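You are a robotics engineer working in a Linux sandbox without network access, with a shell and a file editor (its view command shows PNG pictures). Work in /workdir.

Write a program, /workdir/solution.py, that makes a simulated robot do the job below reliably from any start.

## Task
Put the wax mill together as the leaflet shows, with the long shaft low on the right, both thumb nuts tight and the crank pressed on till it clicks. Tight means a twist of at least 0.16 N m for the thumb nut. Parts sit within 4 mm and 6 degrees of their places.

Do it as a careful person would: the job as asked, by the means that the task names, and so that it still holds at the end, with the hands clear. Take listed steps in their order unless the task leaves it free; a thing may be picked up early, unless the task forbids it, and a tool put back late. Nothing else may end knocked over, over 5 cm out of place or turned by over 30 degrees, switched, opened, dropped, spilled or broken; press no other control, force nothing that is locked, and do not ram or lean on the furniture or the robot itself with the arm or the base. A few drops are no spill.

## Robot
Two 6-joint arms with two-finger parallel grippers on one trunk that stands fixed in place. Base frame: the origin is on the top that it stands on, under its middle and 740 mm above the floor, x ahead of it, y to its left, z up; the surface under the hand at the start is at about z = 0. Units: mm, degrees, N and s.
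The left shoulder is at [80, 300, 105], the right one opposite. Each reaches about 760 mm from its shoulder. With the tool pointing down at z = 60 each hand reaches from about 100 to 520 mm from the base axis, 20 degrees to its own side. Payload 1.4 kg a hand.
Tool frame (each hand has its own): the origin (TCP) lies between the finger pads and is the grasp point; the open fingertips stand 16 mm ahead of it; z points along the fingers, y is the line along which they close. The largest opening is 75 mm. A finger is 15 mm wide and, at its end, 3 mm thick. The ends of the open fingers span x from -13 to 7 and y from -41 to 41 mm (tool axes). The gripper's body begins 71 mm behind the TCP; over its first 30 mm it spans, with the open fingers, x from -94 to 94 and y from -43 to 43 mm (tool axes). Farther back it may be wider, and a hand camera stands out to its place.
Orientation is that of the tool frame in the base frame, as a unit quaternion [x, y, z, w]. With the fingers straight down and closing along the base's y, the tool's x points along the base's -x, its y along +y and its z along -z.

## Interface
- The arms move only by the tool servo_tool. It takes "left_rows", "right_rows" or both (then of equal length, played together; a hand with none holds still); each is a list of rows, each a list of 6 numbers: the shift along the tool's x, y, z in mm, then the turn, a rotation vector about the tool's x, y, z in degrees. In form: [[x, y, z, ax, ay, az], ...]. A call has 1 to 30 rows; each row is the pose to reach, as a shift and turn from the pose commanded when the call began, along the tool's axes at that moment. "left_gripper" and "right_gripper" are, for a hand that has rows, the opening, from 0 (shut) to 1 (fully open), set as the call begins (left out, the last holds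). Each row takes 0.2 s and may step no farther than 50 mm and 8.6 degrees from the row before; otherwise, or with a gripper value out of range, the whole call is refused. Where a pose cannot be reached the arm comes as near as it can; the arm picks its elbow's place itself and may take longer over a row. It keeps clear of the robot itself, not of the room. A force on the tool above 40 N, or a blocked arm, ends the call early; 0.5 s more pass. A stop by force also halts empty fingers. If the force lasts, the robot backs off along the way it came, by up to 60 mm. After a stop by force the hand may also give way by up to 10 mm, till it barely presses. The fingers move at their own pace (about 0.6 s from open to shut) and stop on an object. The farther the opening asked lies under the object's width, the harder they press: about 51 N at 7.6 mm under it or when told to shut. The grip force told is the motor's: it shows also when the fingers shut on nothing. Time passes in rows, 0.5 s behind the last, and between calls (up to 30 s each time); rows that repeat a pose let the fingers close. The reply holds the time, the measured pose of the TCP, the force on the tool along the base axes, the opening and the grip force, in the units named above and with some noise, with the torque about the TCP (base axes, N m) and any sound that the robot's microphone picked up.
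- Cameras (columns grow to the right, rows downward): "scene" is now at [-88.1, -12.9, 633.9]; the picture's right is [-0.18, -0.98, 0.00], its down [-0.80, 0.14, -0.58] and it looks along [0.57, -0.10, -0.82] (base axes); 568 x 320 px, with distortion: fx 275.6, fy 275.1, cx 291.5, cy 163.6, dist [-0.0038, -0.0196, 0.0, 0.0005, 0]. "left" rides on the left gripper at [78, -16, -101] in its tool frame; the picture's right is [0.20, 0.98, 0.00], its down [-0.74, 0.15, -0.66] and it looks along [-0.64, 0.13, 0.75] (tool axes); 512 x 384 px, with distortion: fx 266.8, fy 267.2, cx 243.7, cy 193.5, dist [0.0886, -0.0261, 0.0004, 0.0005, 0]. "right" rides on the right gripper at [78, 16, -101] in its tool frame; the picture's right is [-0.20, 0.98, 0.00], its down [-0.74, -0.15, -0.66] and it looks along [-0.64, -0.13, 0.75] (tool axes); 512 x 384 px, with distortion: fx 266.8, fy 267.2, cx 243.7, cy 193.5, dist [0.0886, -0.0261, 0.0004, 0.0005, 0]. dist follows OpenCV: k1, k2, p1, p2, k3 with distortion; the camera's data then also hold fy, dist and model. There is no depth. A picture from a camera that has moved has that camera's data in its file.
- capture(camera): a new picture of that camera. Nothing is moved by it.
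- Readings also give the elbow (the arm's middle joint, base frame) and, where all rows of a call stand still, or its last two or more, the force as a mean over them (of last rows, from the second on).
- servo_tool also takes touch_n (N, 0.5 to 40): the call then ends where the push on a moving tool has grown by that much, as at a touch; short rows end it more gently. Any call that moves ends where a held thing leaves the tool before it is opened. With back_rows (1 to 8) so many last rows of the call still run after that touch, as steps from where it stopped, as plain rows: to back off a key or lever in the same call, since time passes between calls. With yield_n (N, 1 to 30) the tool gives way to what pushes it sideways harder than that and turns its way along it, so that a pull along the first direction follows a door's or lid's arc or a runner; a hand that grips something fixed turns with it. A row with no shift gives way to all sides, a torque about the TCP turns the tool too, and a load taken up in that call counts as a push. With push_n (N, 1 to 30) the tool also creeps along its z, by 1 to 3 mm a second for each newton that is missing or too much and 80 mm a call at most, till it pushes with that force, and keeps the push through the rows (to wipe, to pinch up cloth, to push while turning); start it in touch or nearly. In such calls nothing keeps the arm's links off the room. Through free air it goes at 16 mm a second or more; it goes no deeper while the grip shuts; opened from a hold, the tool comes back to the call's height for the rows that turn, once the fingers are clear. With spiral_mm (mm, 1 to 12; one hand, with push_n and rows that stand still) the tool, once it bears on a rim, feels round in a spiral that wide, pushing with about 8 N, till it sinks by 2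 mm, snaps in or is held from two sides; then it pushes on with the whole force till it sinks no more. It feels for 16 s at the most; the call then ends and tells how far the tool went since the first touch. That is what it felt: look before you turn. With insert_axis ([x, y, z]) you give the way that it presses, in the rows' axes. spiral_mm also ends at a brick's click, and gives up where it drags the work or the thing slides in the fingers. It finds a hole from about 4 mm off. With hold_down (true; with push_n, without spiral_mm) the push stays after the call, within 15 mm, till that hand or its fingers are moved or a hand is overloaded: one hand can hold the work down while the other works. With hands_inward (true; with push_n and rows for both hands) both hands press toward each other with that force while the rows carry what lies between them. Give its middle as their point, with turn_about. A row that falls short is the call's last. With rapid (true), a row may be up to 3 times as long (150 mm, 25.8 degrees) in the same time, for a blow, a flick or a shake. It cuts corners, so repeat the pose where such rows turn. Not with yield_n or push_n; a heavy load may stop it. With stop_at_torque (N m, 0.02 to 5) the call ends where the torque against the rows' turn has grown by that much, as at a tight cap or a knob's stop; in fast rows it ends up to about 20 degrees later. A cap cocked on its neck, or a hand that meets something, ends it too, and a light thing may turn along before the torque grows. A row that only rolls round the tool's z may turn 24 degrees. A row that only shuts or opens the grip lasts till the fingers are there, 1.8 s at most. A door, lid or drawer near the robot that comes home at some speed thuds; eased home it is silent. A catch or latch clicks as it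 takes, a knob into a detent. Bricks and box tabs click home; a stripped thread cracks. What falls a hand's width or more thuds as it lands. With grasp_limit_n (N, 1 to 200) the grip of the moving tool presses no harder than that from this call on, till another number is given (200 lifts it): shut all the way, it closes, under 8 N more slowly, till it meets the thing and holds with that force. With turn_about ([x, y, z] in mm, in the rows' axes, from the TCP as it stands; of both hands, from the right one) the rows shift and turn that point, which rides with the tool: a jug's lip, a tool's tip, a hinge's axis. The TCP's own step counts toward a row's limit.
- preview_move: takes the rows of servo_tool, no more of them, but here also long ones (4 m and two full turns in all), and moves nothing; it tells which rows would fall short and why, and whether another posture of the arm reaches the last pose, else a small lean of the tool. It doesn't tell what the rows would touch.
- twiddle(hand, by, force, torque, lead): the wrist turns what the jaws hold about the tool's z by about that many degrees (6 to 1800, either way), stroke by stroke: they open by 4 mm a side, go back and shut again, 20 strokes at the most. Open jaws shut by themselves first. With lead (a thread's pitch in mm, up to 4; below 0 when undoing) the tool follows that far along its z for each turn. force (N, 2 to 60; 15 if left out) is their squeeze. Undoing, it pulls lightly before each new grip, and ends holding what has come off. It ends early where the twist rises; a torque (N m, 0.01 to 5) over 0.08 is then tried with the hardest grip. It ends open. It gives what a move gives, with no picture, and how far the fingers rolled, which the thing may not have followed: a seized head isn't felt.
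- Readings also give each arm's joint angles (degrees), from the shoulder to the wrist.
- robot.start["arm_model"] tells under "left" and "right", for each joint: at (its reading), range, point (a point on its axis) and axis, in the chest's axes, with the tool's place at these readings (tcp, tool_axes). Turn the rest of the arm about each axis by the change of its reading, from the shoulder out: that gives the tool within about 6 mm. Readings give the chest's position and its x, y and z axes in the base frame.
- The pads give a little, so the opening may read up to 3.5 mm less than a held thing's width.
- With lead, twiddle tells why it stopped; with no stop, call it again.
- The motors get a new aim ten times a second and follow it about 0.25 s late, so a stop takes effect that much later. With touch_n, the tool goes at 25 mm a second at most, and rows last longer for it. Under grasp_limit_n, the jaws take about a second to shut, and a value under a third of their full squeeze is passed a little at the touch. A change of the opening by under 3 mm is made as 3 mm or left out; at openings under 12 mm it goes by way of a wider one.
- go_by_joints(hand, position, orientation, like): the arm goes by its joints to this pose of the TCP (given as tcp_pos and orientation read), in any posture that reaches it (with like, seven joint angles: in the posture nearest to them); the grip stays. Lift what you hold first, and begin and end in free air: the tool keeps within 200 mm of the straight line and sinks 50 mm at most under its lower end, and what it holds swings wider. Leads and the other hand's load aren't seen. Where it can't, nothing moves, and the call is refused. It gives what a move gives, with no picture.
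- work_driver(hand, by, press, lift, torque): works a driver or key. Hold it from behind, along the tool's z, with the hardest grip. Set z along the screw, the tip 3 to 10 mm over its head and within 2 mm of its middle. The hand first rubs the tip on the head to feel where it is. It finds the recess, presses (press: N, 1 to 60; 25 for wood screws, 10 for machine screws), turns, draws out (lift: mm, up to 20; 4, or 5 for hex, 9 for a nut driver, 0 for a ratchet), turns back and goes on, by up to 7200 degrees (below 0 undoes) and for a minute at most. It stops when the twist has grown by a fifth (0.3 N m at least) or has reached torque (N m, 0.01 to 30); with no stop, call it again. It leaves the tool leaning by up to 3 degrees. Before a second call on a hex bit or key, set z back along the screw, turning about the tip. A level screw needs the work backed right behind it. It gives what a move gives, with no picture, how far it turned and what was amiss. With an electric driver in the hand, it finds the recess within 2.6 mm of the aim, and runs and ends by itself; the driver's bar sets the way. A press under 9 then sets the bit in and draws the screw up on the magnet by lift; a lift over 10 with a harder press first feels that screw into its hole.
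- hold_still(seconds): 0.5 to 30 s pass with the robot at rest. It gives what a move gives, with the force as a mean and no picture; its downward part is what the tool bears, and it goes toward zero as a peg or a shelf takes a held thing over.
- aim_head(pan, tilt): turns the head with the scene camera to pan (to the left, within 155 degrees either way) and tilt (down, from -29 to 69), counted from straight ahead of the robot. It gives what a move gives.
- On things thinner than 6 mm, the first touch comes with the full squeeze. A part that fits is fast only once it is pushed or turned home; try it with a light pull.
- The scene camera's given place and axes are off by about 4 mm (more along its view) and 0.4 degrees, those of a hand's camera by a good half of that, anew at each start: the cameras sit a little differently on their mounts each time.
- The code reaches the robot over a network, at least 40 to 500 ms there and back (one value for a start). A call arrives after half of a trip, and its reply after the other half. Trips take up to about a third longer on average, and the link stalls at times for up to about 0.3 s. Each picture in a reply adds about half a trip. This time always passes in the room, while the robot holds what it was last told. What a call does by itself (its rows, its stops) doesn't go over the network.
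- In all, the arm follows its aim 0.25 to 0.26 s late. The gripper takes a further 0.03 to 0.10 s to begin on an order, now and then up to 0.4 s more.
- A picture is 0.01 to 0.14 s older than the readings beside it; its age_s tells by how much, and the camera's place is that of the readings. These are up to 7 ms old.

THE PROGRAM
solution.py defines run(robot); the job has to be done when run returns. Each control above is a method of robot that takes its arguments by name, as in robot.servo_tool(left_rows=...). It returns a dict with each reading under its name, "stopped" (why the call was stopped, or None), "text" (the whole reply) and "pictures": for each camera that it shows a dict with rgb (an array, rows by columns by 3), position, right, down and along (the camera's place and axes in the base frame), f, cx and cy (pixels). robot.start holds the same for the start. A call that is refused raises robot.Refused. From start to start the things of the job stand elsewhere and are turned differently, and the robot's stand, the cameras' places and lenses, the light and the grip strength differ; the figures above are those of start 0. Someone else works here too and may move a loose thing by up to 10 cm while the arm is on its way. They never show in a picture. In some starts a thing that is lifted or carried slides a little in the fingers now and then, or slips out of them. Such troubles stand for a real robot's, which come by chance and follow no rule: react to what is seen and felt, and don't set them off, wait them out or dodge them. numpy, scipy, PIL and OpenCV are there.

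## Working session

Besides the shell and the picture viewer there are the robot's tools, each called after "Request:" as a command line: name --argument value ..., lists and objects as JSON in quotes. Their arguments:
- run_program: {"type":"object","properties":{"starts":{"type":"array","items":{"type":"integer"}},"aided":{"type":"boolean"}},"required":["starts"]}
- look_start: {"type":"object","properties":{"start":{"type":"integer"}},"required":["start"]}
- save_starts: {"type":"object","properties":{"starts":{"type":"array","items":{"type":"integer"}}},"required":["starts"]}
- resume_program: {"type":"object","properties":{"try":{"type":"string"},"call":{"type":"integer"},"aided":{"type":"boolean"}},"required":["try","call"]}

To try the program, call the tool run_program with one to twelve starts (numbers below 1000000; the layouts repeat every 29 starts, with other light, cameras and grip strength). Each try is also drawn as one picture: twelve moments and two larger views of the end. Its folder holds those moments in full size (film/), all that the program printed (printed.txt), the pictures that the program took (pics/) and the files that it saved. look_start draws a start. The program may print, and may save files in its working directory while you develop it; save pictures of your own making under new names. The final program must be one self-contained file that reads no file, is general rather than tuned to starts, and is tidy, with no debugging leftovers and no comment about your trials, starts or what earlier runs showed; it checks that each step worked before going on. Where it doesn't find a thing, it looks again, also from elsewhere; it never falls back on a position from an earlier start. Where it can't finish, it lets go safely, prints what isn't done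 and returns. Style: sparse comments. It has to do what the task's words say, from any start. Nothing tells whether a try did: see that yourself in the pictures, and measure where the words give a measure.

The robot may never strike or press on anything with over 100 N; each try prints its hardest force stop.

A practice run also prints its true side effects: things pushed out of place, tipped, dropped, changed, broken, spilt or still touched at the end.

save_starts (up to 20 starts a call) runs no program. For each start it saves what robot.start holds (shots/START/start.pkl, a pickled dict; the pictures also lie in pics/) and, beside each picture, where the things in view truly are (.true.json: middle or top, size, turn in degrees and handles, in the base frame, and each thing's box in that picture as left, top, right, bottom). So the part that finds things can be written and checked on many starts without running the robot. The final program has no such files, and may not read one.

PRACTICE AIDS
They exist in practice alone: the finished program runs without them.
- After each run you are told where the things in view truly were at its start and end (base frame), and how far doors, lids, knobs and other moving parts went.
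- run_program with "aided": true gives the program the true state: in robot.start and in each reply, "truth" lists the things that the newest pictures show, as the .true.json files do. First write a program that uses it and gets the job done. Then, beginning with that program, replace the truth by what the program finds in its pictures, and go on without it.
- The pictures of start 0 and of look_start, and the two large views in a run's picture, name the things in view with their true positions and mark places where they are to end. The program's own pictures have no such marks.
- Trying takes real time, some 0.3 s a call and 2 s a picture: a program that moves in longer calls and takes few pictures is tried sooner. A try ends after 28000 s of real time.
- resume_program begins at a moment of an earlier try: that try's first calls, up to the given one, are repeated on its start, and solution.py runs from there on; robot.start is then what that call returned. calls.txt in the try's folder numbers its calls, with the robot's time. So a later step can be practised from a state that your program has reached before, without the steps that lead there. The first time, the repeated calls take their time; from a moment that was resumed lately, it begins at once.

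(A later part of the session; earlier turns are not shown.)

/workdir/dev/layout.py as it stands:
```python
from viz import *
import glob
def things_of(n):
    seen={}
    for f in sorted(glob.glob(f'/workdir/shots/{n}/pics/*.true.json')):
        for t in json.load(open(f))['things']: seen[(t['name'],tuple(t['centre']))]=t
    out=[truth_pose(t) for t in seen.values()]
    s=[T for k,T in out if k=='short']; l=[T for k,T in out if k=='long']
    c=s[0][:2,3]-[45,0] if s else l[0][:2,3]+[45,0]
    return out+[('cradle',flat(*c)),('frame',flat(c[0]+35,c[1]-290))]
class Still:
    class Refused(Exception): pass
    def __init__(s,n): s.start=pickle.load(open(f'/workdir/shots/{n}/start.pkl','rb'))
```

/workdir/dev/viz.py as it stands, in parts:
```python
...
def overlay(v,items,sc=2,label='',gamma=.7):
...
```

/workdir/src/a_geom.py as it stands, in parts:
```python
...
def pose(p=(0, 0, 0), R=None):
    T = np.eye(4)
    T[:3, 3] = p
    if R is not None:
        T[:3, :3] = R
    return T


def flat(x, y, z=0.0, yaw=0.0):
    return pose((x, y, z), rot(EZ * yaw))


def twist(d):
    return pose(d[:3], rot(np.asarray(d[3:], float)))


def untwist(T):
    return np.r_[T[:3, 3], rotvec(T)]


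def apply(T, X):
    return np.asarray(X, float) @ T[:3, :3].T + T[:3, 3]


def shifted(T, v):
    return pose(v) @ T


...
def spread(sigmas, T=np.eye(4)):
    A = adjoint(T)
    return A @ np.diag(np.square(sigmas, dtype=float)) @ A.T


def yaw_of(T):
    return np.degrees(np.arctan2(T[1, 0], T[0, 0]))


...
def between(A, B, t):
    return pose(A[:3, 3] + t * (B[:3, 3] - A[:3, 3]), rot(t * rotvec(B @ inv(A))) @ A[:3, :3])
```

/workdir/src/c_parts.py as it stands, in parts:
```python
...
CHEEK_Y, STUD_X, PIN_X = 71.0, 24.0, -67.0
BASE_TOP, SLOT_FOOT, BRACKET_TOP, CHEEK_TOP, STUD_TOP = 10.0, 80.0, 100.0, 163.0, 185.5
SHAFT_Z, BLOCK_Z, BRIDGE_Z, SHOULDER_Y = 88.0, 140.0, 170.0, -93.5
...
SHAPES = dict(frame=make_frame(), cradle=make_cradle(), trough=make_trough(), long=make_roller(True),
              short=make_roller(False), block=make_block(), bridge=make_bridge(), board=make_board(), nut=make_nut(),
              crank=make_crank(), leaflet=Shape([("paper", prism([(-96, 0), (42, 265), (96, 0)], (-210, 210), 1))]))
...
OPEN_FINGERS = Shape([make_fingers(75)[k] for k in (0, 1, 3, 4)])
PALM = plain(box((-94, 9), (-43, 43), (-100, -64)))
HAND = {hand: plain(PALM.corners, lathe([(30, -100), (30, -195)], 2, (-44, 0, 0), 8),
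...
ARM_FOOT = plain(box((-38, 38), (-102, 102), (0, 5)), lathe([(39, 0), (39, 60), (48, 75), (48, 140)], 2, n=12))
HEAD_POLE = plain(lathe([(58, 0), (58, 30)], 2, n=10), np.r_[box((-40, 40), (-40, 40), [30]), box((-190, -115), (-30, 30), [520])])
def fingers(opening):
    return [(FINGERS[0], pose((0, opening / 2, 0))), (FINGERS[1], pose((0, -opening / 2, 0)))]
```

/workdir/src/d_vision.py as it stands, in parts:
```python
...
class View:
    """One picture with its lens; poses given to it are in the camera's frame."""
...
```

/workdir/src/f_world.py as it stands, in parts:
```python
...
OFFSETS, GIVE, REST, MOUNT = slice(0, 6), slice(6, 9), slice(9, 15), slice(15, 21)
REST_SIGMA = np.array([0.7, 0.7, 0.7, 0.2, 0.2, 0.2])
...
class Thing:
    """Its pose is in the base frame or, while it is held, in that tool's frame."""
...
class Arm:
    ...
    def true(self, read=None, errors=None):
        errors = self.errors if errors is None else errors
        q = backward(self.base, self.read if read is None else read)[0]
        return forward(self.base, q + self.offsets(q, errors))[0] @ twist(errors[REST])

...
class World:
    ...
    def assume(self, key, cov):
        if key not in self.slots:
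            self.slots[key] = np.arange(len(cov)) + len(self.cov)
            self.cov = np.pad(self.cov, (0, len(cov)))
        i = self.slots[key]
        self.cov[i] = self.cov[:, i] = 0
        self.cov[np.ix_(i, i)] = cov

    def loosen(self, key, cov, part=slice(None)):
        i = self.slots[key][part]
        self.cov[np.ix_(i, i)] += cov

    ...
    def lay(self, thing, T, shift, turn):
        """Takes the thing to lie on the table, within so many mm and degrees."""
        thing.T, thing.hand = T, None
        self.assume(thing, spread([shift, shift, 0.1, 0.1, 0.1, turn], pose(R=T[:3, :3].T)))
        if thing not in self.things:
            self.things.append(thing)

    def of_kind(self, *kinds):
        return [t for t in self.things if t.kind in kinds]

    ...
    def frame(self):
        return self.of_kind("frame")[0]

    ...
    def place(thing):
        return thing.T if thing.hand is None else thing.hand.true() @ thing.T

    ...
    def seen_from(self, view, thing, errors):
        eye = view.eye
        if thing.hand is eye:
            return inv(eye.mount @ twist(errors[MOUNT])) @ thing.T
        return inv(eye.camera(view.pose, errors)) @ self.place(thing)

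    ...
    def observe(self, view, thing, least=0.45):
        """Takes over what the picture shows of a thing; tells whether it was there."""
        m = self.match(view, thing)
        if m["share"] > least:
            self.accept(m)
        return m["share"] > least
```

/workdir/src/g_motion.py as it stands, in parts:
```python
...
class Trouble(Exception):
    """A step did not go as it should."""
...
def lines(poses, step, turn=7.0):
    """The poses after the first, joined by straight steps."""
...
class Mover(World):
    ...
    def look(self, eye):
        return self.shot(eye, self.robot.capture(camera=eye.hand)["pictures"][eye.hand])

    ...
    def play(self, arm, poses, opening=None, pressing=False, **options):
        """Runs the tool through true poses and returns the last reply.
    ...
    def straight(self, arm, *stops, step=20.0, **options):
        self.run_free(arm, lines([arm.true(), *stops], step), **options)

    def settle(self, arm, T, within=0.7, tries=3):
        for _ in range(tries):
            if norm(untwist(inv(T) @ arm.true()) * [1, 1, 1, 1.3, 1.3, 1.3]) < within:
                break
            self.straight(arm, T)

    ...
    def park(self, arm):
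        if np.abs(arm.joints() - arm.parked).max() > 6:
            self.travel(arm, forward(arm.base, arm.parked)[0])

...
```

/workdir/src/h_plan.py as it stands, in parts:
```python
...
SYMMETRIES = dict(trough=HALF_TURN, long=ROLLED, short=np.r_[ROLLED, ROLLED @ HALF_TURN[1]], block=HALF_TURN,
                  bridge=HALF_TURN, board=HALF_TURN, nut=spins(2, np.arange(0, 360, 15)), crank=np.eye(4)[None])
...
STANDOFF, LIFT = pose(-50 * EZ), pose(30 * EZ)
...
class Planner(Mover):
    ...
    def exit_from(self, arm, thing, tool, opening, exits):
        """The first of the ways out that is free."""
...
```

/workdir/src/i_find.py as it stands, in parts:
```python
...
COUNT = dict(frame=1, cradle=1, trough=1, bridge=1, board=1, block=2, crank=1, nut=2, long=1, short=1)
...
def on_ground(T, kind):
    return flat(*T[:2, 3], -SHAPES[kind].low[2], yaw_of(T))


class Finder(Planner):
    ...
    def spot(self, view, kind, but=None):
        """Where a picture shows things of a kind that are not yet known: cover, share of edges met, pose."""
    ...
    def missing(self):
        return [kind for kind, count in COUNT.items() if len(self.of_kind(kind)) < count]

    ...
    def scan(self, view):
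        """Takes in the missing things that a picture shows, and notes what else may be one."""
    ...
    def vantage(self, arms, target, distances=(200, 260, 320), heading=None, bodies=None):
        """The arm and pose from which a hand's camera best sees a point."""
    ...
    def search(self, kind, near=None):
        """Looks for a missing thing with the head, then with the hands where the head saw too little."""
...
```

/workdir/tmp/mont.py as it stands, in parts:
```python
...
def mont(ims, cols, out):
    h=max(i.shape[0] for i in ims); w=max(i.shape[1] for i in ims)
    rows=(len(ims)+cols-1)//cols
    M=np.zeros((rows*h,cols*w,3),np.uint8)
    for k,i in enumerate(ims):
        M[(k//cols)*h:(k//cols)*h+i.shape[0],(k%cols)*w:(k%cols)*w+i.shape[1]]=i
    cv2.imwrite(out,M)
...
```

```bash
cd /workdir; cat > src/j_hands.py <<'E'
from i_find import *


# ---------------------------------------------------------------- taking and leaving parts

# How far a part may have moved in the fingers (tool axes): hardly, a little, much.
SLIPS = [(0.3, 0.1, 0.3, 0.2, 0.5, 0.2), (2.5, 0.6, 2.5, 1.5, 5, 1.5), (7, 1.5, 7, 4, 14, 4)]
SHAKES = [(0.5, 0.5, 0.5, 0.6, 0.6, 0.6), (2.5, 2.5, 2.5, 4, 4, 4), (6, 6, 6, 9, 9, 9)]


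class Handler(Finder):
    def survey(self):
        self.search("frame")
        for arm in self.arms:
            self.calibrate(arm)
        for kind in COUNT:
            while kind in self.missing():
                self.search(kind)

    def calibrate(self, arm):
        """Learns the arm's errors from the frame, seen from several sides, and the camera's from the fingers."""
        tips = Thing("tips", np.eye(4))
        tips.hand = arm
        self.assume(tips, spread([0.4, 0.4, 0.4, 0.1, 0.1, 0.1]))
        seen = 0
        for x, y, z in ((0.6, 0.5, -0.6), (0.1, 0.75, -0.65), (0.8, 0.2, -0.55)):
            target = apply(self.frame.T, (0, 0, 90))
            self.go(arm, self.vantage([arm], target, (260, 300), np.array([x, -arm.side * y, z]), [self.frame])[1], 75)
            view = self.look(arm)
            m = self.match(view, tips, [])
            if m["share"] > 0.5:
                self.accept(m)
            seen += self.observe(view, self.frame, 0.33)
            self.scan(view)
        if seen < 2:
            raise Trouble(f"the {arm.hand} camera does not show the frame where it should be")

    def track(self, view, thing, doubts, least=0.3):
        """Follows a thing that may have moved by any of the doubts; tells whether the picture shows it."""
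        cov, best = self.cov, None
        for doubt in doubts:
            self.cov = cov.copy()
            self.loosen(thing, doubt)
            m = self.match(view, thing)
            if best is None or m["share"] > best[0]["share"] + 0.07:
                best = m, self.cov
        found = best[0]["share"] > least
        self.cov = best[1] if found else cov
        if found:
            self.accept(best[0])
        return found

    def forget(self, thing):
        self.things.remove(thing)
        if thing.hand:
            thing.hand.load = None

    def confirm(self, arm, thing):
        """Looks at a part that is to be taken and follows it if it lies elsewhere."""
        view = self.look(arm)
        self.observe(view, self.frame, 0.4)
        self.loosen(thing, spread([0.5, 0.5, 0.05, 0.05, 0.05, 1]))
        m = self.match(view, thing)
        if abs(thing.T[2, 3] + thing.shape.low[2]) < 3:
            rivals = [(share, T) for cover, share, T in self.spot(view, thing.kind, thing)
                      if cover > 0.4 and norm(T[:3, 3] - thing.T[:3, 3]) < 130]
            share, T = min(rivals, key=lambda r: norm(r[1][:3, 3] - thing.T[:3, 3]), default=(0, None))
            if share > m["share"] + 0.05:
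                self.lay(thing, T, 4, 5)
                m = self.match(view, thing)
        if m["share"] < 0.3:
            self.forget(thing)
            raise Trouble(f"the {thing.kind} is not where it was")
        self.accept(m)

    def pick(self, thing, side):
        for _ in range(4):
            plan = self.plan(thing, side)
            arm, grasp, turn = plan.arm, plan.grasp, inv(thing.T) @ plan.picked
            self.go(arm, plan.picked @ grasp.T @ STANDOFF, grasp.opening)
            for reach in (STANDOFF, np.eye(4)):
                before = thing.T @ turn
                if reach is not STANDOFF:
                    self.straight(arm, before @ grasp.T @ pose(-14 * EZ), before @ grasp.T @ pose(-1.5 * EZ), step=14)
                self.confirm(arm, thing)
                change = untwist(inv(before) @ thing.T @ turn)
                if norm(change[:3]) > (15 if reach is STANDOFF else 6) or norm(change[3:]) > 15:
                    break
            else:
                self.settle(arm, thing.T @ turn @ grasp.T, 1.2, 2)
                return self.close_on(arm, thing, turn, grasp)
            if reach is not STANDOFF:
                self.straight(arm, arm.true() @ STANDOFF)
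        raise Trouble(f"the {thing.kind} did not stay put")

    def close_on(self, arm, thing, turn, grasp):
        self.grip(arm, 0)
        if not -4.5 < arm.opening - grasp.width < 3:
            self.grip(arm, grasp.opening)
            self.straight(arm, arm.true() @ STANDOFF)
            self.lay(thing, thing.T, 6, 15)
            raise Trouble(f"the fingers did not close on the {thing.kind}")
        off = untwist(inv(arm.true()) @ thing.T @ turn @ grasp.T) * [1, 0, 1, 0, 1, 0]
        thing.T, thing.hand, thing.grasp, arm.load = twist(off) @ inv(grasp.T), arm, grasp, thing
        self.assume(thing, spread([1.5, 0.5, 1.5, 1, 2, 1], inv(thing.T)))
        self.straight(arm, LIFT @ arm.true(), step=12)
        self.inspect(arm)

    def inspect(self, arm, pressing=False):
        """Looks at what a hand holds and at the mill."""
        thing, view = arm.load, self.look(arm)
        if pressing:
            self.loosen(arm, np.diag(REST_SIGMA ** 2) * 4, REST)
        if arm.opening < thing.grasp.width - 5 or not self.track(view, thing, [spread(s, inv(thing.T)) for s in SLIPS]):
            self.forget(thing)
            raise Trouble(f"the {thing.kind} is no longer in the hand")
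        self.observe(view, self.frame, 0.33)

    def carry(self, thing, T, step=12.0, **options):
        self.straight(thing.hand, T @ inv(thing.T), step=step, **options)

    def align(self, thing, approach, k, within=0.7):
        """Brings a held part to one of the poses on its way, by sight."""
        arm = thing.hand
        for tries in range(5):
            self.inspect(arm)
            miss = untwist(inv(approach.way[k]) @ self.place(thing))
            if norm(miss * [1, 1, 1, 0.5, 0.5, 0.5]) < within + 0.15 * tries:
                break
            self.carry(thing, approach.way[k])

    def press(self, thing, T, beyond, step=5.0):
        """Leads a held part to a pose and somewhat past it, as far as it will go."""
        arm, tool = thing.hand, T @ inv(thing.T)
        way = tool[:3, 3] - arm.true(arm.aim)[:3, 3]
        return self.play(arm, lines([arm.true(arm.aim), shifted(tool, way / norm(way) * beyond)], step), pressing=True)

    def let_go(self, thing, exits):
        arm, opening = thing.hand, thing.grasp.width + 8
        self.play(arm, [arm.true(between(arm.read, arm.aim, 0.3))], pressing=True)
        thing.T, thing.hand, arm.load = self.place(thing), None, None
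        self.assume(thing, spread([1, 1, 1, 1, 1, 1]))
        self.grip(arm, opening)
        stops = self.exit_from(arm, thing, arm.true(), opening - 3, exits) or [shifted(arm.true(), 40 * EZ)]
        self.straight(arm, *stops, step=15)
E
cat > src/k_job.py <<'E'
from j_hands import *


# ---------------------------------------------------------------- the job

STEPS = [("trough", 1), ("long", 1), ("short", 1), ("block", 1), ("block", -1), ("bridge", 1),
         ("nut", 1), ("nut", -1), ("board", 1), ("crank", 1)]


def seat(kind, side):
    """Where a part belongs in the mill."""
    return pose(dict(trough=(0, 0, BASE_TOP), long=(0, 0, SHAFT_Z), short=(0, 0, SHAFT_Z + 44),
                     block=(0, side * CHEEK_Y, BLOCK_Z), bridge=(0, 0, BRIDGE_Z), board=(PIN_X, 0, BRACKET_TOP),
                     nut=(side * STUD_X, side * CHEEK_Y, BRIDGE_Z + 7.8), crank=(0, SHOULDER_Y, SHAFT_Z))[kind])


class Job(Handler):
    def miss(self, thing, side):
        """A part's shift and turn from its seat, in the mill's axes."""
        P = inv(self.frame.T @ seat(thing.kind, side)) @ self.place(thing)
        if thing.kind in ("long", "short", "crank", "nut"):
            axis = EZ if thing.kind == "nut" else EY
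            return np.r_[P[:3, 3], np.degrees(np.cross(axis, P[:3, :3] @ axis))]
        return min((untwist(P @ S) for S in SYMMETRIES[thing.kind]), key=lambda d: norm(d[3:]))

    def choose(self, kind, side):
        while not (loose := [t for t in self.of_kind(kind) if not t.fitted]):
            self.search(kind)
        return max(loose, key=lambda t: side * t.T[1, 3])

    def lay_down(self, thing, approach):
        self.go(thing.hand, approach.way[0] @ inv(thing.T))
        self.inspect(thing.hand)
        self.carry(thing, approach.way[1])
        self.press(thing, approach.way[2], 2)
        self.let_go(thing, approach.exits)
        self.lay(thing, on_ground(thing.T, thing.kind), 3, 5)

    def bring(self, thing, approach):
        self.go(thing.hand, approach.way[0] @ inv(thing.T))
        self.align(thing, approach, 0, 3)
        self.carry(thing, approach.way[1])
        self.align(thing, approach, 1)

    def insert(self, thing, approach, side):
        arm = thing.hand
        self.press(thing, approach.way[2], 3)
        self.inspect(arm, True)
        self.let_go(thing, approach.exits)
        view = self.look(arm)
        self.observe(view, self.frame, 0.33)
        self.track(view, thing, [spread(s) for s in SHAKES])
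        thing.fitted = True

    def fit(self, kind, side):
        for _ in range(4):
            thing = self.choose(kind, side)
            self.pick(thing, side)
            approach = self.plan(thing, side).approach
            if approach.frame:
                self.bring(thing, approach)
                return self.insert(thing, approach, side)
            self.lay_down(thing, approach)
E
sed -i 's/^PALM = plain/SHAPES["tips"] = OPEN_FINGERS\nPALM = plain/' src/c_parts.py
cat > dev/harness.py <<'E'
import sys, os, pickle, time, traceback, glob
sys.path[:0]=['/workdir/src','/workdir/dev','/workdir/tmp']
import importlib
from k_job import *
import k_job
from viz import overlay, truth_pose
np.set_printoptions(linewidth=200,suppress=True,precision=1)
class Tap:
    def __init__(s,robot,n=0):
        s.robot=robot; s.start=robot.start; s.Refused=robot.Refused; s.n=n; s.t=robot.start['time_s']; s.truth=robot.start.get('truth'); s.out=open('calls.log','w')
    def __getattr__(s,name):
        def f(**k):
            try: r=getattr(s.robot,name)(**k)
            except s.Refused as e:
                print('REFUSED',name,e); raise
            s.n+=1; s.t=r.get('time_s',s.t); s.truth=r.get('truth',s.truth); s.last=r
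            h=[h for h in HANDS if h+'_rows' in k or k.get('hand')==h]
            line='%d %.1f %s '%(s.n,s.t,name)+' '.join('%s=%s'%(a,len(b) if a.endswith('rows') and a!='back_rows' else b) for a,b in k.items())
            for x in h: line+=' | %s F%s M%s o%.1f g%.0f'%(r[x+'_tcp_pos'],r[x+'_force'],r[x+'_wrist_torque'],r[x+'_opening'],r[x+'_gripper_force'])
            extra=[l for l in r['text'].split('\n') if l and not any(l.startswith(p) for p in('time_s','left_','right_','chest','head pan','truth'))]
            s.out.write(line+' '+' '.join(extra)[:300]+'\n'); s.out.flush()
            if r.get('stopped') or 'sound' in r['text'].lower(): print('  !',line,' '.join(extra)[:200])
            return r
        return f
class Dev(Job):
    view=None; verbose=True
    def say(s,*a): print('[%d %.0fs]'%(s.robot.n,s.robot.t),*a,flush=True)
    def flush(s):
        v=s.view
        if v is None: return
        s.view=None
        items=[(t.shape,T,[]) for t,T in v.drawn.items()]
        os.makedirs('ov',exist_ok=True)
        pickle.dump(dict(pic=v.pic,eye=v.eye.hand,items=[(t.kind,T) for t,T in v.drawn.items()],others=[(t.kind,T) for t,T in v.all],white=s.white.get(v.eye),label=v.label,prior=v.prior),open('ov/%04d.pkl'%v.n,'wb'))
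    def shot(s,eye,picture):
        s.flush(); v=super().shot(eye,picture); v.drawn={}; v.n=s.robot.n; v.pic=picture; v.label=''; v.prior=[]; s.view=v
        v.all=[(t,s.seen_from(v,t,eye.errors)) for t in s.things]
        return v
    def match(s,view,thing,others=None):
        m=super().match(view,thing,others); m['thing']=thing; m['view']=view
        m['T0']=s.seen_from(view,thing,view.eye.errors)
        if thing is not s.trial:
            view.prior.append((thing.kind,m['T0'],m['before'],m['share']))
            if m['length']>0: view.label+=' %s%d'%(thing.kind[:3],100*m['share'])
        return m
    def accept(s,m):
        super().accept(m); v=m['view']; t=m['thing']
        v.drawn[t]=s.seen_from(v,t,v.eye.errors)
        if s.verbose: print('    %d %s %s sh%.2f len%d d%s sd%s'%(v.n,v.eye.hand[0],t.kind,m['share'],m['length'],m['d'],np.sqrt(np.diag(m['after']))))
    def add(s,kind,T,view=None):
        n=len(s.things); super().add(kind,T,view); s.say('add',kind,T[:2,3],round(yaw_of(T)),len(s.things)>n)
    def plan(s,thing,side):
        p=super().plan(thing,side); g=p.grasp.T
        s.say('plan',thing.kind,p.arm.hand,'w',p.grasp.width,'pad',apply(g,8*EZ),'pitch',round(np.degrees(np.arcsin(-g[2,0]))),'final' if p.approach.frame else 'hop %s'%p.approach.way[-1][:2,3])
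        return p
    def inspect(s,arm,*a,**k):
        t=arm.load; r=super().inspect(arm,*a,**k); P=inv(s.frame.T)@s.place(t)
        s.say('held',t.kind,'at',P[:3,3],'miss',s.miss(t,s.side)[3:],'open',arm.opening,'F',arm.force); return r
    def checkpoint(s,name,**extra):
        s.flush(); d={k:v for k,v in s.__dict__.items() if k!='robot'}
        pickle.dump((d,s.robot.n,extra),open('ck_%s.pkl'%name,'wb')); s.say('CHECKPOINT',name)
def load(robot,path):
    d,n,extra=pickle.load(open(path,'rb'))
    job=Dev.__new__(Dev); job.__dict__.update(d); job.robot=Tap(robot,n)
    for t in job.things: t.shape=SHAPES[t.kind]
    job.fixtures=[(ARM_FOOT, flat(*arm.base)) for arm in job.arms] + [(HEAD_POLE, np.eye(4))]
    return job,extra
def main(robot,resume=None,stop=len(STEPS),then=None):
    job=None
    try:
        if resume: job,extra=load(robot,resume); first=extra.get('step',0)
        else:
            job=Dev(Tap(robot)); job.survey(); first=0
            for a in job.arms: job.say(a.hand,a.errors)
        for i in range(first,stop):
            job.checkpoint(str(i),step=i); job.side=STEPS[i][1]; job.say('STEP',STEPS[i])
            job.fit(*STEPS[i])
            for t in job.of_kind(STEPS[i][0]):
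                if t.fitted: job.say('miss',t.kind,job.miss(t,job.side))
        if first<stop: job.checkpoint(str(stop),step=stop)
        if then: then(job)
    except Exception: traceback.print_exc(file=sys.stdout)
    if job: job.flush(); job.say('end')
E
cat > tmp/ov.py <<'E'
# ov.py run cols scale calls...
from viz import *
import glob
run=glob.glob('/workdir/runs/'+sys.argv[1]+'*')[0]; cols=int(sys.argv[2]); sc=float(sys.argv[3])
files=sorted(glob.glob(run+'/ov/*.pkl')); want=eval(sys.argv[4]) if len(sys.argv)>4 else None
ims=[]
for f in files:
    n=int(f[-8:-4])
    if want is not None and n not in want: continue
    d=pickle.load(open(f,'rb')); v=View(d['pic'])
    it=[(SHAPES[k],T) for k,T in d['items']]
    items=[(s,T,[o for o in it if o[1] is not T]) for s,T in it]
    if len(sys.argv)>5: items=[]
    ims.append(overlay(v,items,sc,str(n)+d['label'][:70]))
mont(ims,cols,'/workdir/tmp/a.png')
E
cat > solution.py <<'E'
import sys; sys.path.insert(0,'/workdir/dev')
from harness import *
def run(robot): main(robot,stop=1)
E
cat > tmp/dry.py <<'E'
from layout import *
import os; os.makedirs('/workdir/tmp/dry',exist_ok=True); os.chdir('/workdir/tmp/dry')
from harness import *
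class Fake:
    class Refused(Exception): pass
    def __init__(s,n):
        s.start=pickle.load(open(f'/workdir/shots/{n}/start.pkl','rb')); s.st=dict(s.start,stopped=None,text='')
        s.T={h:pose(s.st[h+'_tcp_pos'],Rotation.from_quat(s.st[h+'_orientation']).as_matrix()) for h in HANDS}
    def servo_tool(s,**k):
        s.st=dict(s.st)
        for h in HANDS:
            if h+'_rows' in k:
                s.T[h]=s.T[h]@twist(np.array(k[h+'_rows'][-1])); s.st['time_s']+=.5+.2*len(k[h+'_rows'])
                s.st[h+'_tcp_pos']=s.T[h][:3,3]; s.st[h+'_orientation']=Rotation.from_matrix(s.T[h][:3,:3]).as_quat()
            if h+'_gripper' in k: s.st[h+'_opening']=k[h+'_gripper']*75
        return s.st
    def __getattr__(s,n): return lambda **k:s.st
n=int(sys.argv[1]); job=Dev(Tap(Fake(n))); job.verbose=False
for k,T in things_of(n): job.lay(Thing(k,T),T,1,1)
job.scan=lambda v:None; job.observe=lambda *a:True; job.track=lambda *a:True; job.confirm=lambda *a:None; job.accept=lambda m:None
g=job.grip
def grip(arm,o,**k):
    r=g(arm,o,**k)
    if o==0: arm.opening=job.robot.robot.st[arm.hand+'_opening']=job.w
    return r
job.grip=grip; c=job.close_on
def close_on(arm,thing,turn,grasp,*a): job.w=grasp.width; return c(arm,thing,turn,grasp,*a)
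job.close_on=close_on
for a in job.arms: job.park(a)
for a in job.arms: job.calibrate(a)
for k,side in STEPS[:int(sys.argv[2])]: job.side=side; job.fit(k,side)
E
./py tmp/dry.py 5 6 2>&1 | tail -50
```

```text
[15 28s] plan trough left w 3 pad [-27.5   0.   37. ] pitch 25 final
[22 37s] held trough at [159.7 219.1  29.4] miss [ -0.    0.1 -70. ] open 3 F [-0.4 -0.4  0.4]
[22 37s] plan trough left w 3 pad [-27.5   0.   37. ] pitch 25 final
[25 45s] held trough at [-135.    0.   21.] miss [0. 0. 0.] open 3 F [-0.4 -0.4  0.4]
[27 47s] held trough at [-0.  0. 21.] miss [0. 0. 0.] open 3 F [-0.4 -0.4  0.4]
[29 49s] held trough at [-0.  0.  7.] miss [0. 0. 0.] open 3 F [-0.4 -0.4  0.4]
[33 53s] plan long left w 44 pad [ 0.  6. -4.] pitch 15 final
[39 60s] held long at [-80.6 289.1  59.4] miss [-0.  0.  0.] open 44 F [-0.4 -0.4  0.4]
[39 60s] plan long left w 44 pad [ 0.  6. -4.] pitch 15 final
[41 66s] held long at [  0.  -0. 203.] miss [ 0.  0. -0.] open 44 F [-0.4 -0.4  0.4]
[43 67s] held long at [  0.  -0. 175.] miss [ 0.  0. -0.] open 44 F [-0.4 -0.4  0.4]
[45 71s] held long at [-0.  0. 85.] miss [ 0.  0. -0.] open 44 F [-0.4 -0.4  0.4]
[49 75s] plan short left w 44 pad [ 0.  0. -4.] pitch 20 final
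[55 84s] held short at [  9.3 290.   59.1] miss [-0.  0.  0.] open 44 F [-0.4 -0.4  0.4]
[55 84s] plan short left w 44 pad [-0. -0. -4.] pitch 20 final
[58 92s] held short at [  0.  -0. 203.] miss [-0.  0.  0.] open 44 F [-0.4 -0.4  0.4]
[60 93s] held short at [  0.  -0. 175.] miss [-0.  0.  0.] open 44 F [-0.4 -0.4  0.4]
[62 96s] held short at [ -0.   0. 129.] miss [-0.  0.  0.] open 44 F [-0.4 -0.4  0.4]
[66 98s] plan block right w 27 pad [ 0.  0. 24.] pitch 45 hop [200. -35.]
[73 108s] held block at [   4. -137.   30.] miss [-0.  0. 40.] open 27 F [-0.5  0.7 -0.9]
[73 108s] plan block right w 27 pad [-0.  0. 24.] pitch 45 hop [200. -35.]
[75 111s] held block at [-148.  -85.   30.] miss [-0.  0. 90.] open 27 F [-0.5  0.7 -0.9]
[80 116s] plan block left w 27 pad [ 0.  0. 24.] pitch 35 final
[87 127s] held block at [-148.  -85.   30.] miss [  0.   0. -90.] open 27 F [-0.4 -0.4  0.4]
[87 127s] plan block left w 27 pad [-0.  0. 24.] pitch 35 final
[89 131s] held block at [  0.  71. 188.] miss [0. 0. 0.] open 27 F [-0.4 -0.4  0.4]
[91 132s] held block at [  0.  71. 167.] miss [0. 0. 0.] open 27 F [-0.4 -0.4  0.4]
[93 134s] held block at [ -0.  71. 140.] miss [0. 0. 0.] open 27 F [-0.4 -0.4  0.4]
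[97 136s] plan block left w 27 pad [ 0.  0. 24.] pitch 45 final
[103 143s] held block at [-169. -193.   30.] miss [  0.   0. -57.] open 27 F [-0.4 -0.4  0.4]
[103 143s] plan block left w 27 pad [-0.  0. 24.] pitch 45 final
[105 146s] held block at [  0. -71. 188.] miss [0. 0. 0.] open 27 F [-0.4 -0.4  0.4]
[107 147s] held block at [  0. -71. 167.] miss [0. 0. 0.] open 27 F [-0.4 -0.4  0.4]
[109 148s] held block at [ -0. -71. 140.] miss [0. 0. 0.] open 27 F [-0.4 -0.4  0.4]
[113 151s] plan bridge right w 13.6 pad [ 0.  0. 20.] pitch 45 final
[120 162s] held bridge at [ 104.8 -273.    29.6] miss [ 0.   0.1 -1. ] open 13.6 F [-0.5  0.7 -0.9]
[120 162s] plan bridge right w 13.6 pad [ 0.  0. 20.] pitch 45 final
[122 165s] held bridge at [  0.   0. 203.] miss [0. 0. 0.] open 13.6 F [-0.5  0.7 -0.9]
[124 166s] held bridge at [  0.    0.  188.5] miss [-0.  0. -0.] open 13.6 F [-0.5  0.7 -0.9]
[126 168s] held bridge at [  0.   0. 167.] miss [0. 0. 0.] open 13.6 F [-0.5  0.7 -0.9]
```

```bash
cd /workdir; cat > solution.py <<'E'
import sys; sys.path.insert(0,'/workdir/dev')
from harness import *
def run(robot): main(robot,stop=3)
E
```

```text
(no output)
```

Request:
run_program --starts '[0,2]'

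```text
start 0: the program ran to its end; ended at 49 s after 20 calls; force stops 0; side effects: none; picture: runs/009_start0/film.png
truly, at the start (base frame, mm): copper trough middle [485.0, 151.0, 23.0], turned 81.0 degrees; long shaft roller middle [268.0, 225.0, 30.0], turned 90.0 degrees; short shaft roller middle [358.0, 240.0, 30.0], turned -90.0 degrees; bearing block middle [258.0, -195.0, 15.0], turned -16.0 degrees; bearing block middle [189.0, 30.0, 15.0], turned 56.0 degrees; bridge plate middle [447.0, -315.0, 14.0], turned 89.0 degrees; feed board middle [451.0, -98.0, 6.0], turned -106.0 degrees; thumb nut middle [344.0, -466.0, 9.0], turned -66.0 degrees; mill crank middle [311.0, -293.0, 13.0], turned -27.0 degrees; leaflet middle [634.0, -271.0, 133.0], turned -95.0 degrees
truly, at the end (base frame, mm): copper trough middle [485.0, 151.0, 23.0], turned 81.0 degrees; long shaft roller middle [268.0, 225.0, 30.0], turned 90.0 degrees; short shaft roller middle [358.0, 240.0, 30.0], turned -90.0 degrees; bearing block middle [258.0, -195.0, 15.0], turned -16.0 degrees; bearing block middle [189.0, 30.0, 15.0], turned 56.0 degrees; bridge plate middle [447.0, -315.0, 14.0], turned 89.0 degrees; feed board middle [451.0, -98.0, 6.0], turned -106.0 degrees; thumb nut middle [344.0, -466.0, 9.0], turned -66.0 degrees; thumb nut middle [260.0, -481.0, 9.0], turned -122.0 degrees; mill crank middle [311.0, -293.0, 13.0], turned -27.0 degrees; leaflet middle [634.0, -271.0, 133.0], turned -95.0 degrees
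   0.2] sd[1.6 1.  1.8 0.3 0.2 1. ]
[4 7s] add trough [481.  154.5] 171 True
    4 s bridge sh0.80 len196 d[-0.3  0.2 -1.2  0.1  0.1 -0. ] sd[1.9 1.4 2.2 0.2 0.2 0.8]
[4 7s] add bridge [ 444.5 -310.8] -1 True
    4 s board sh0.84 len159 d[ 0.1 -0.  -0.5 -0.  -0.  -0.1] sd[1.5 0.8 1.7 0.2 0.2 0.7]
[4 7s] add board [448.7 -94.4] 164 True
    4 s block sh0.75 len67 d[ 0.   0.1 -0.1 -0.   0.  -0.7] sd[0.9 1.  1.7 0.2 0.2 4.1]
[4 7s] add block [186.1  33.6] 148 True
    4 s block sh0.72 len52 d[-0.   0.2 -0.1 -0.  -0.  -0.4] sd[1.  1.6 1.8 0.2 0.2 3.8]
[4 7s] add block [ 256.6 -192.5] 73 True
    4 s crank sh0.52 len78 d[ 2.2  0.7 -0.1  0.   0.  -3.5] sd[2.  1.1 1.8 0.2 0.2 1.5]
[4 7s] add crank [ 297.1 -242.1] -19 True
    4 s nut sh0.54 len55 d[ 0.4 -0.5 -0.1  0.  -0.   0. ] sd[1.6 1.9 2.2 0.2 0.2 8. ]
[4 7s] add nut [ 258.3 -478.3] 0 True
    6 l frame sh0.69 len1776 d[-11.2   6.7 -12.7   0.9   3.7   0.2] sd[0.5 0.5 0.5 0.1 0.2 0.2]
    6 l nut sh0.62 len67 d[-0.1  0.2 -0.1  0.  -0.  -0.1] sd[1.2 2.9 1.2 0.2 0.2 7.9]
[6 14s] add nut [ 341.6 -456.9] 0 True
    8 l frame sh0.72 len1698 d[ 7.3  3.   0.9  0.1 -0.4  0.3] sd[0.4 0.5 0.5 0.2 0.2 0.1]
    10 l frame sh0.67 len1884 d[ 0.5  0.6  1.1 -0.1 -0.   0.1] sd[0.5 0.3 0.4 0.2 0.2 0.2]
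    13 r frame sh0.66 len1810 d[-14.8 -21.7 -19.2  -3.5   4.3   0.4] sd[0.5 0.5 0.5 0.2 0.2 0.2]
    15 r frame sh0.64 len1732 d[ 6.4 -5.  -0.9 -0.2 -0.4 -0.2] sd[0.4 0.5 0.5 0.2 0.2 0.2]
    17 r frame sh0.62 len1866 d[ 3.9  0.5  2.7  0.8 -0.3 -0.2] sd[0.5 0.3 0.4 0.2 0.2 0.2]
[17 40s] left [-1.  -1.3  0.5 -1.9 -2.  -0.2  0.1  0.2  0.1  0.  -0.   0.  -0.   0.   0.  -1.1  1.7  1.1 -0.5 -0.1  0. ]
[17 40s] right [ 1.4 -2.1  0.9 -4.2 -0.7  1.   0.1  0.2  0.1  0.6  0.1  0.2  0.1  0.1 -0.1 -0.3  0.9 -0.8 -0.6 -0.2 -0.1]
[17 40s] CHECKPOINT 0
[17 40s] STEP ('trough', 1)
[17 40s] plan trough left w 3 pad [-27.5   0.   37. ] pitch 25 final
    20 l frame sh0.79 len727 d[-3.2 -2.1 -3.   0.4  0.9 -0.1] sd[0.7 0.8 0.5 0.3 0.2 0.2]
Traceback (most recent call last):
  File "/workdir/dev/harness.py", line 77, in main
    job.fit(*STEPS[i])
    ~~~~~~~^^^^^^^^^^^
  File "/workdir/src/k_job.py", line 58, in fit
    self.pick(thing, side)
    ~~~~~~~~~^^^^^^^^^^^^^
  File "/workdir/src/j_hands.py", line 85, in pick
    self.confirm(arm, thing)
    ~~~~~~~~~~~~^^^^^^^^^^^^
  File "/workdir/src/j_hands.py", line 73, in confirm
    raise Trouble(f"the {thing.kind} is not where it was")
g_motion.Trouble: the trough is not where it was
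[20 49s] end

start 2: the program ran to its end; ended at 109 s after 46 calls; force stops 0; side effects: none; picture: runs/009_start2/film.png
truly, at the start (base frame, mm): copper trough middle [484.0, 143.0, 23.0], turned 6.0 degrees; long shaft roller middle [268.0, 325.0, 30.0], turned 90.0 degrees; short shaft roller middle [358.0, 340.0, 30.0], turned -90.0 degrees; bearing block middle [163.0, -45.0, 15.0], turned 34.0 degrees; bridge plate middle [440.0, -223.0, 14.0], turned 84.0 degrees; feed board middle [207.0, 85.0, 6.0], turned -114.0 degrees; thumb nut middle [159.0, -271.0, 9.0], turned 71.0 degrees; mill crank middle [276.0, -176.0, 13.0], turned 24.0 degrees; leaflet middle [631.0, -143.0, 133.0], turned -89.0 degrees
truly, at the end (base frame, mm): long shaft roller middle [268.0, 325.0, 30.0], turned 90.0 degrees; bearing block middle [461.0, -35.0, 15.0], turned 8.0 degrees; bearing block middle [163.0, -45.0, 15.0], turned 34.0 degrees; bridge plate middle [440.0, -223.0, 14.0], turned 84.0 degrees; feed board middle [207.0, 85.0, 6.0], turned -114.0 degrees; thumb nut middle [159.0, -271.0, 9.0], turned 71.0 degrees; thumb nut middle [233.0, -442.0, 9.0], turned 106.0 degrees; mill crank middle [276.0, -176.0, 13.0], turned 24.0 degrees
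    4 s frame sh0.70 len454 d[ 0.5 -0.4 -4.4  0.1  0.1 -0.1] sd[2.  0.9 2.7 0.3 0.3 0.6]
[4 7s] add frame [348.2  46.7] 0 True
    4 s bridge sh0.83 len169 d[-0.3 -0.2 -2.9 -0.2 -0.1  0.2] sd[2.4 1.  2.6 0.3 0.2 0.9]
[4 7s] add bridge [ 438.6 -224.9] 174 True
    4 s board sh0.89 len175 d[-0.1 -0.2 -1.1  0.   0.  -0.1] sd[1.  1.1 2.2 0.3 0.2 0.5]
[4 7s] add board [206.8  80.6] 156 True
    4 s crank sh0.61 len108 d[-0.1 -0.5 -0.3  0.   0.   0.2] sd[1.6 1.3 2.3 0.3 0.3 1.4]
[4 7s] add crank [ 234.6 -157.2] 23 True
    4 s nut sh0.75 len45 d[-0.   0.2 -0.1  0.  -0.   0.1] sd[1.4 1.5 2.5 0.3 0.2 8. ]
[4 7s] add nut [ 158.1 -275.5] 0 True
    4 s nut sh0.63 len46 d[ 0.5 -0.7 -0.1  0.  -0.   0. ] sd[1.8 2.1 2.6 0.2 0.2 8. ]
[4 7s] add nut [ 231.7 -443.6] 0 True
    6 l frame sh0.68 len1668 d[-6.4 -2.3 -0.2 -0.4  0.6 -0.6] sd[0.5 0.5 0.5 0.2 0.2 0.2]
    6 l block sh0.68 len76 d[-0.3 -0.2 -0.1  0.   0.  -3.4] sd[1.3 1.3 0.8 0.3 0.2 5.7]
[6 13s] add block [461.6 -36.7] 103 True
    6 l block sh0.67 len252 d[-0.2  0.1 -1.5 -0.3  0.1  0. ] sd[0.8 0.4 0.8 0.2 0.2 0.9]
[6 13s] add block [165.2 -47.6] 122 True
    8 l frame sh0.65 len1698 d[-1.   5.6 -2.   0.5  0.1  0.2] sd[0.4 0.5 0.5 0.2 0.2 0.1]
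    8 l trough sh0.64 len814 d[ 0.   0.  -0.8  0.1  0.2  0. ] sd[0.4 0.4 0.6 0.2 0.2 0.3]
[8 18s] add trough [483.7 140.1] 96 True
    10 l frame sh0.63 len1932 d[-1.5 -0.3  1.2 -0.3 -0.1  0.1] sd[0.5 0.3 0.4 0.2 0.2 0.2]
    13 r frame sh0.60 len1758 d[-10.5  12.9  -1.4   1.2   1.4   1.1] sd[0.5 0.6 0.6 0.2 0.2 0.2]
    15 r frame sh0.62 len1661 d[ 1.2 -5.2 -2.4 -0.6 -0.1 -0. ] sd[0.5 0.5 0.5 0.2 0.2 0.2]
    17 r frame sh0.65 len1914 d[-1.8 -0.7 -0.9 -0.1  0.1 -0.1] sd[0.4 0.3 0.4 0.2 0.2 0.2]
Traceback (most recent call last):
  File "/workdir/dev/harness.py", line 73, in main
    job=Dev(Tap(robot)); job.survey(); first=0
                         ~~~~~~~~~~^^
  File "/workdir/src/j_hands.py", line 18, in survey
    self.search(kind)
    ~~~~~~~~~~~^^^^^^
  File "/workdir/src/i_find.py", line 212, in search
    raise Trouble(f"the {kind} was not found")
g_motion.Trouble: the cradle was not found
[46 109s] end
```

```bash
cd /workdir; ./py tmp/ov.py 009_start0 3 1 "range(30)"; cp tmp/a.png tmp/b.png;  ./py tmp/ov.py 009_start2 3 1 "[4,19,20,21,22,23,24,25,26,27]"; cat runs/009_start0/calls.txt | tail -3; cut -c1-220 runs/009_start0/calls.log | tail -8
```

```text
18 44.4 s servo_tool
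19 48.8 s servo_tool
20 49.1 s capture
13 30.9 capture camera=right taken
14 35.0 servo_tool right_rows=13 right_gripper=1.0 | [320.6, -209.1, 169.4] F[-0.8, -0.5, 0.8] M[0.01, 0.04, -0.04] o75.0 g0 right joints allow a turn about the tool's z of: [210.0, -40.0]
15 35.0 capture camera=right taken
16 40.2 servo_tool right_rows=17 right_gripper=1.0 | [221.8, -62.5, 118.2] F[-1.2, -2.2, -2.5] M[0.0, 0.0, -0.03] o75.0 g0 right joints allow a turn about the tool's z of: [70.0, -180.0]
17 40.2 capture camera=right taken
18 44.4 servo_tool right_rows=12 | [271.7, -365.9, 314.3] F[1.0, 2.0, 1.7] M[-0.01, -0.02, -0.09] o75.0 g0 right joints allow a turn about the tool's z of: [130.0, -130.0]
19 48.8 servo_tool left_rows=18 left_gripper=0.36 | [458.8, 184.0, 97.4] F[-0.2, 0.4, 0.7] M[-0.03, 0.01, 0.01] o27.2 g0 left joints allow a turn about the tool's z of: [30.0, -210.0]
20 48.8 capture camera=left taken
```

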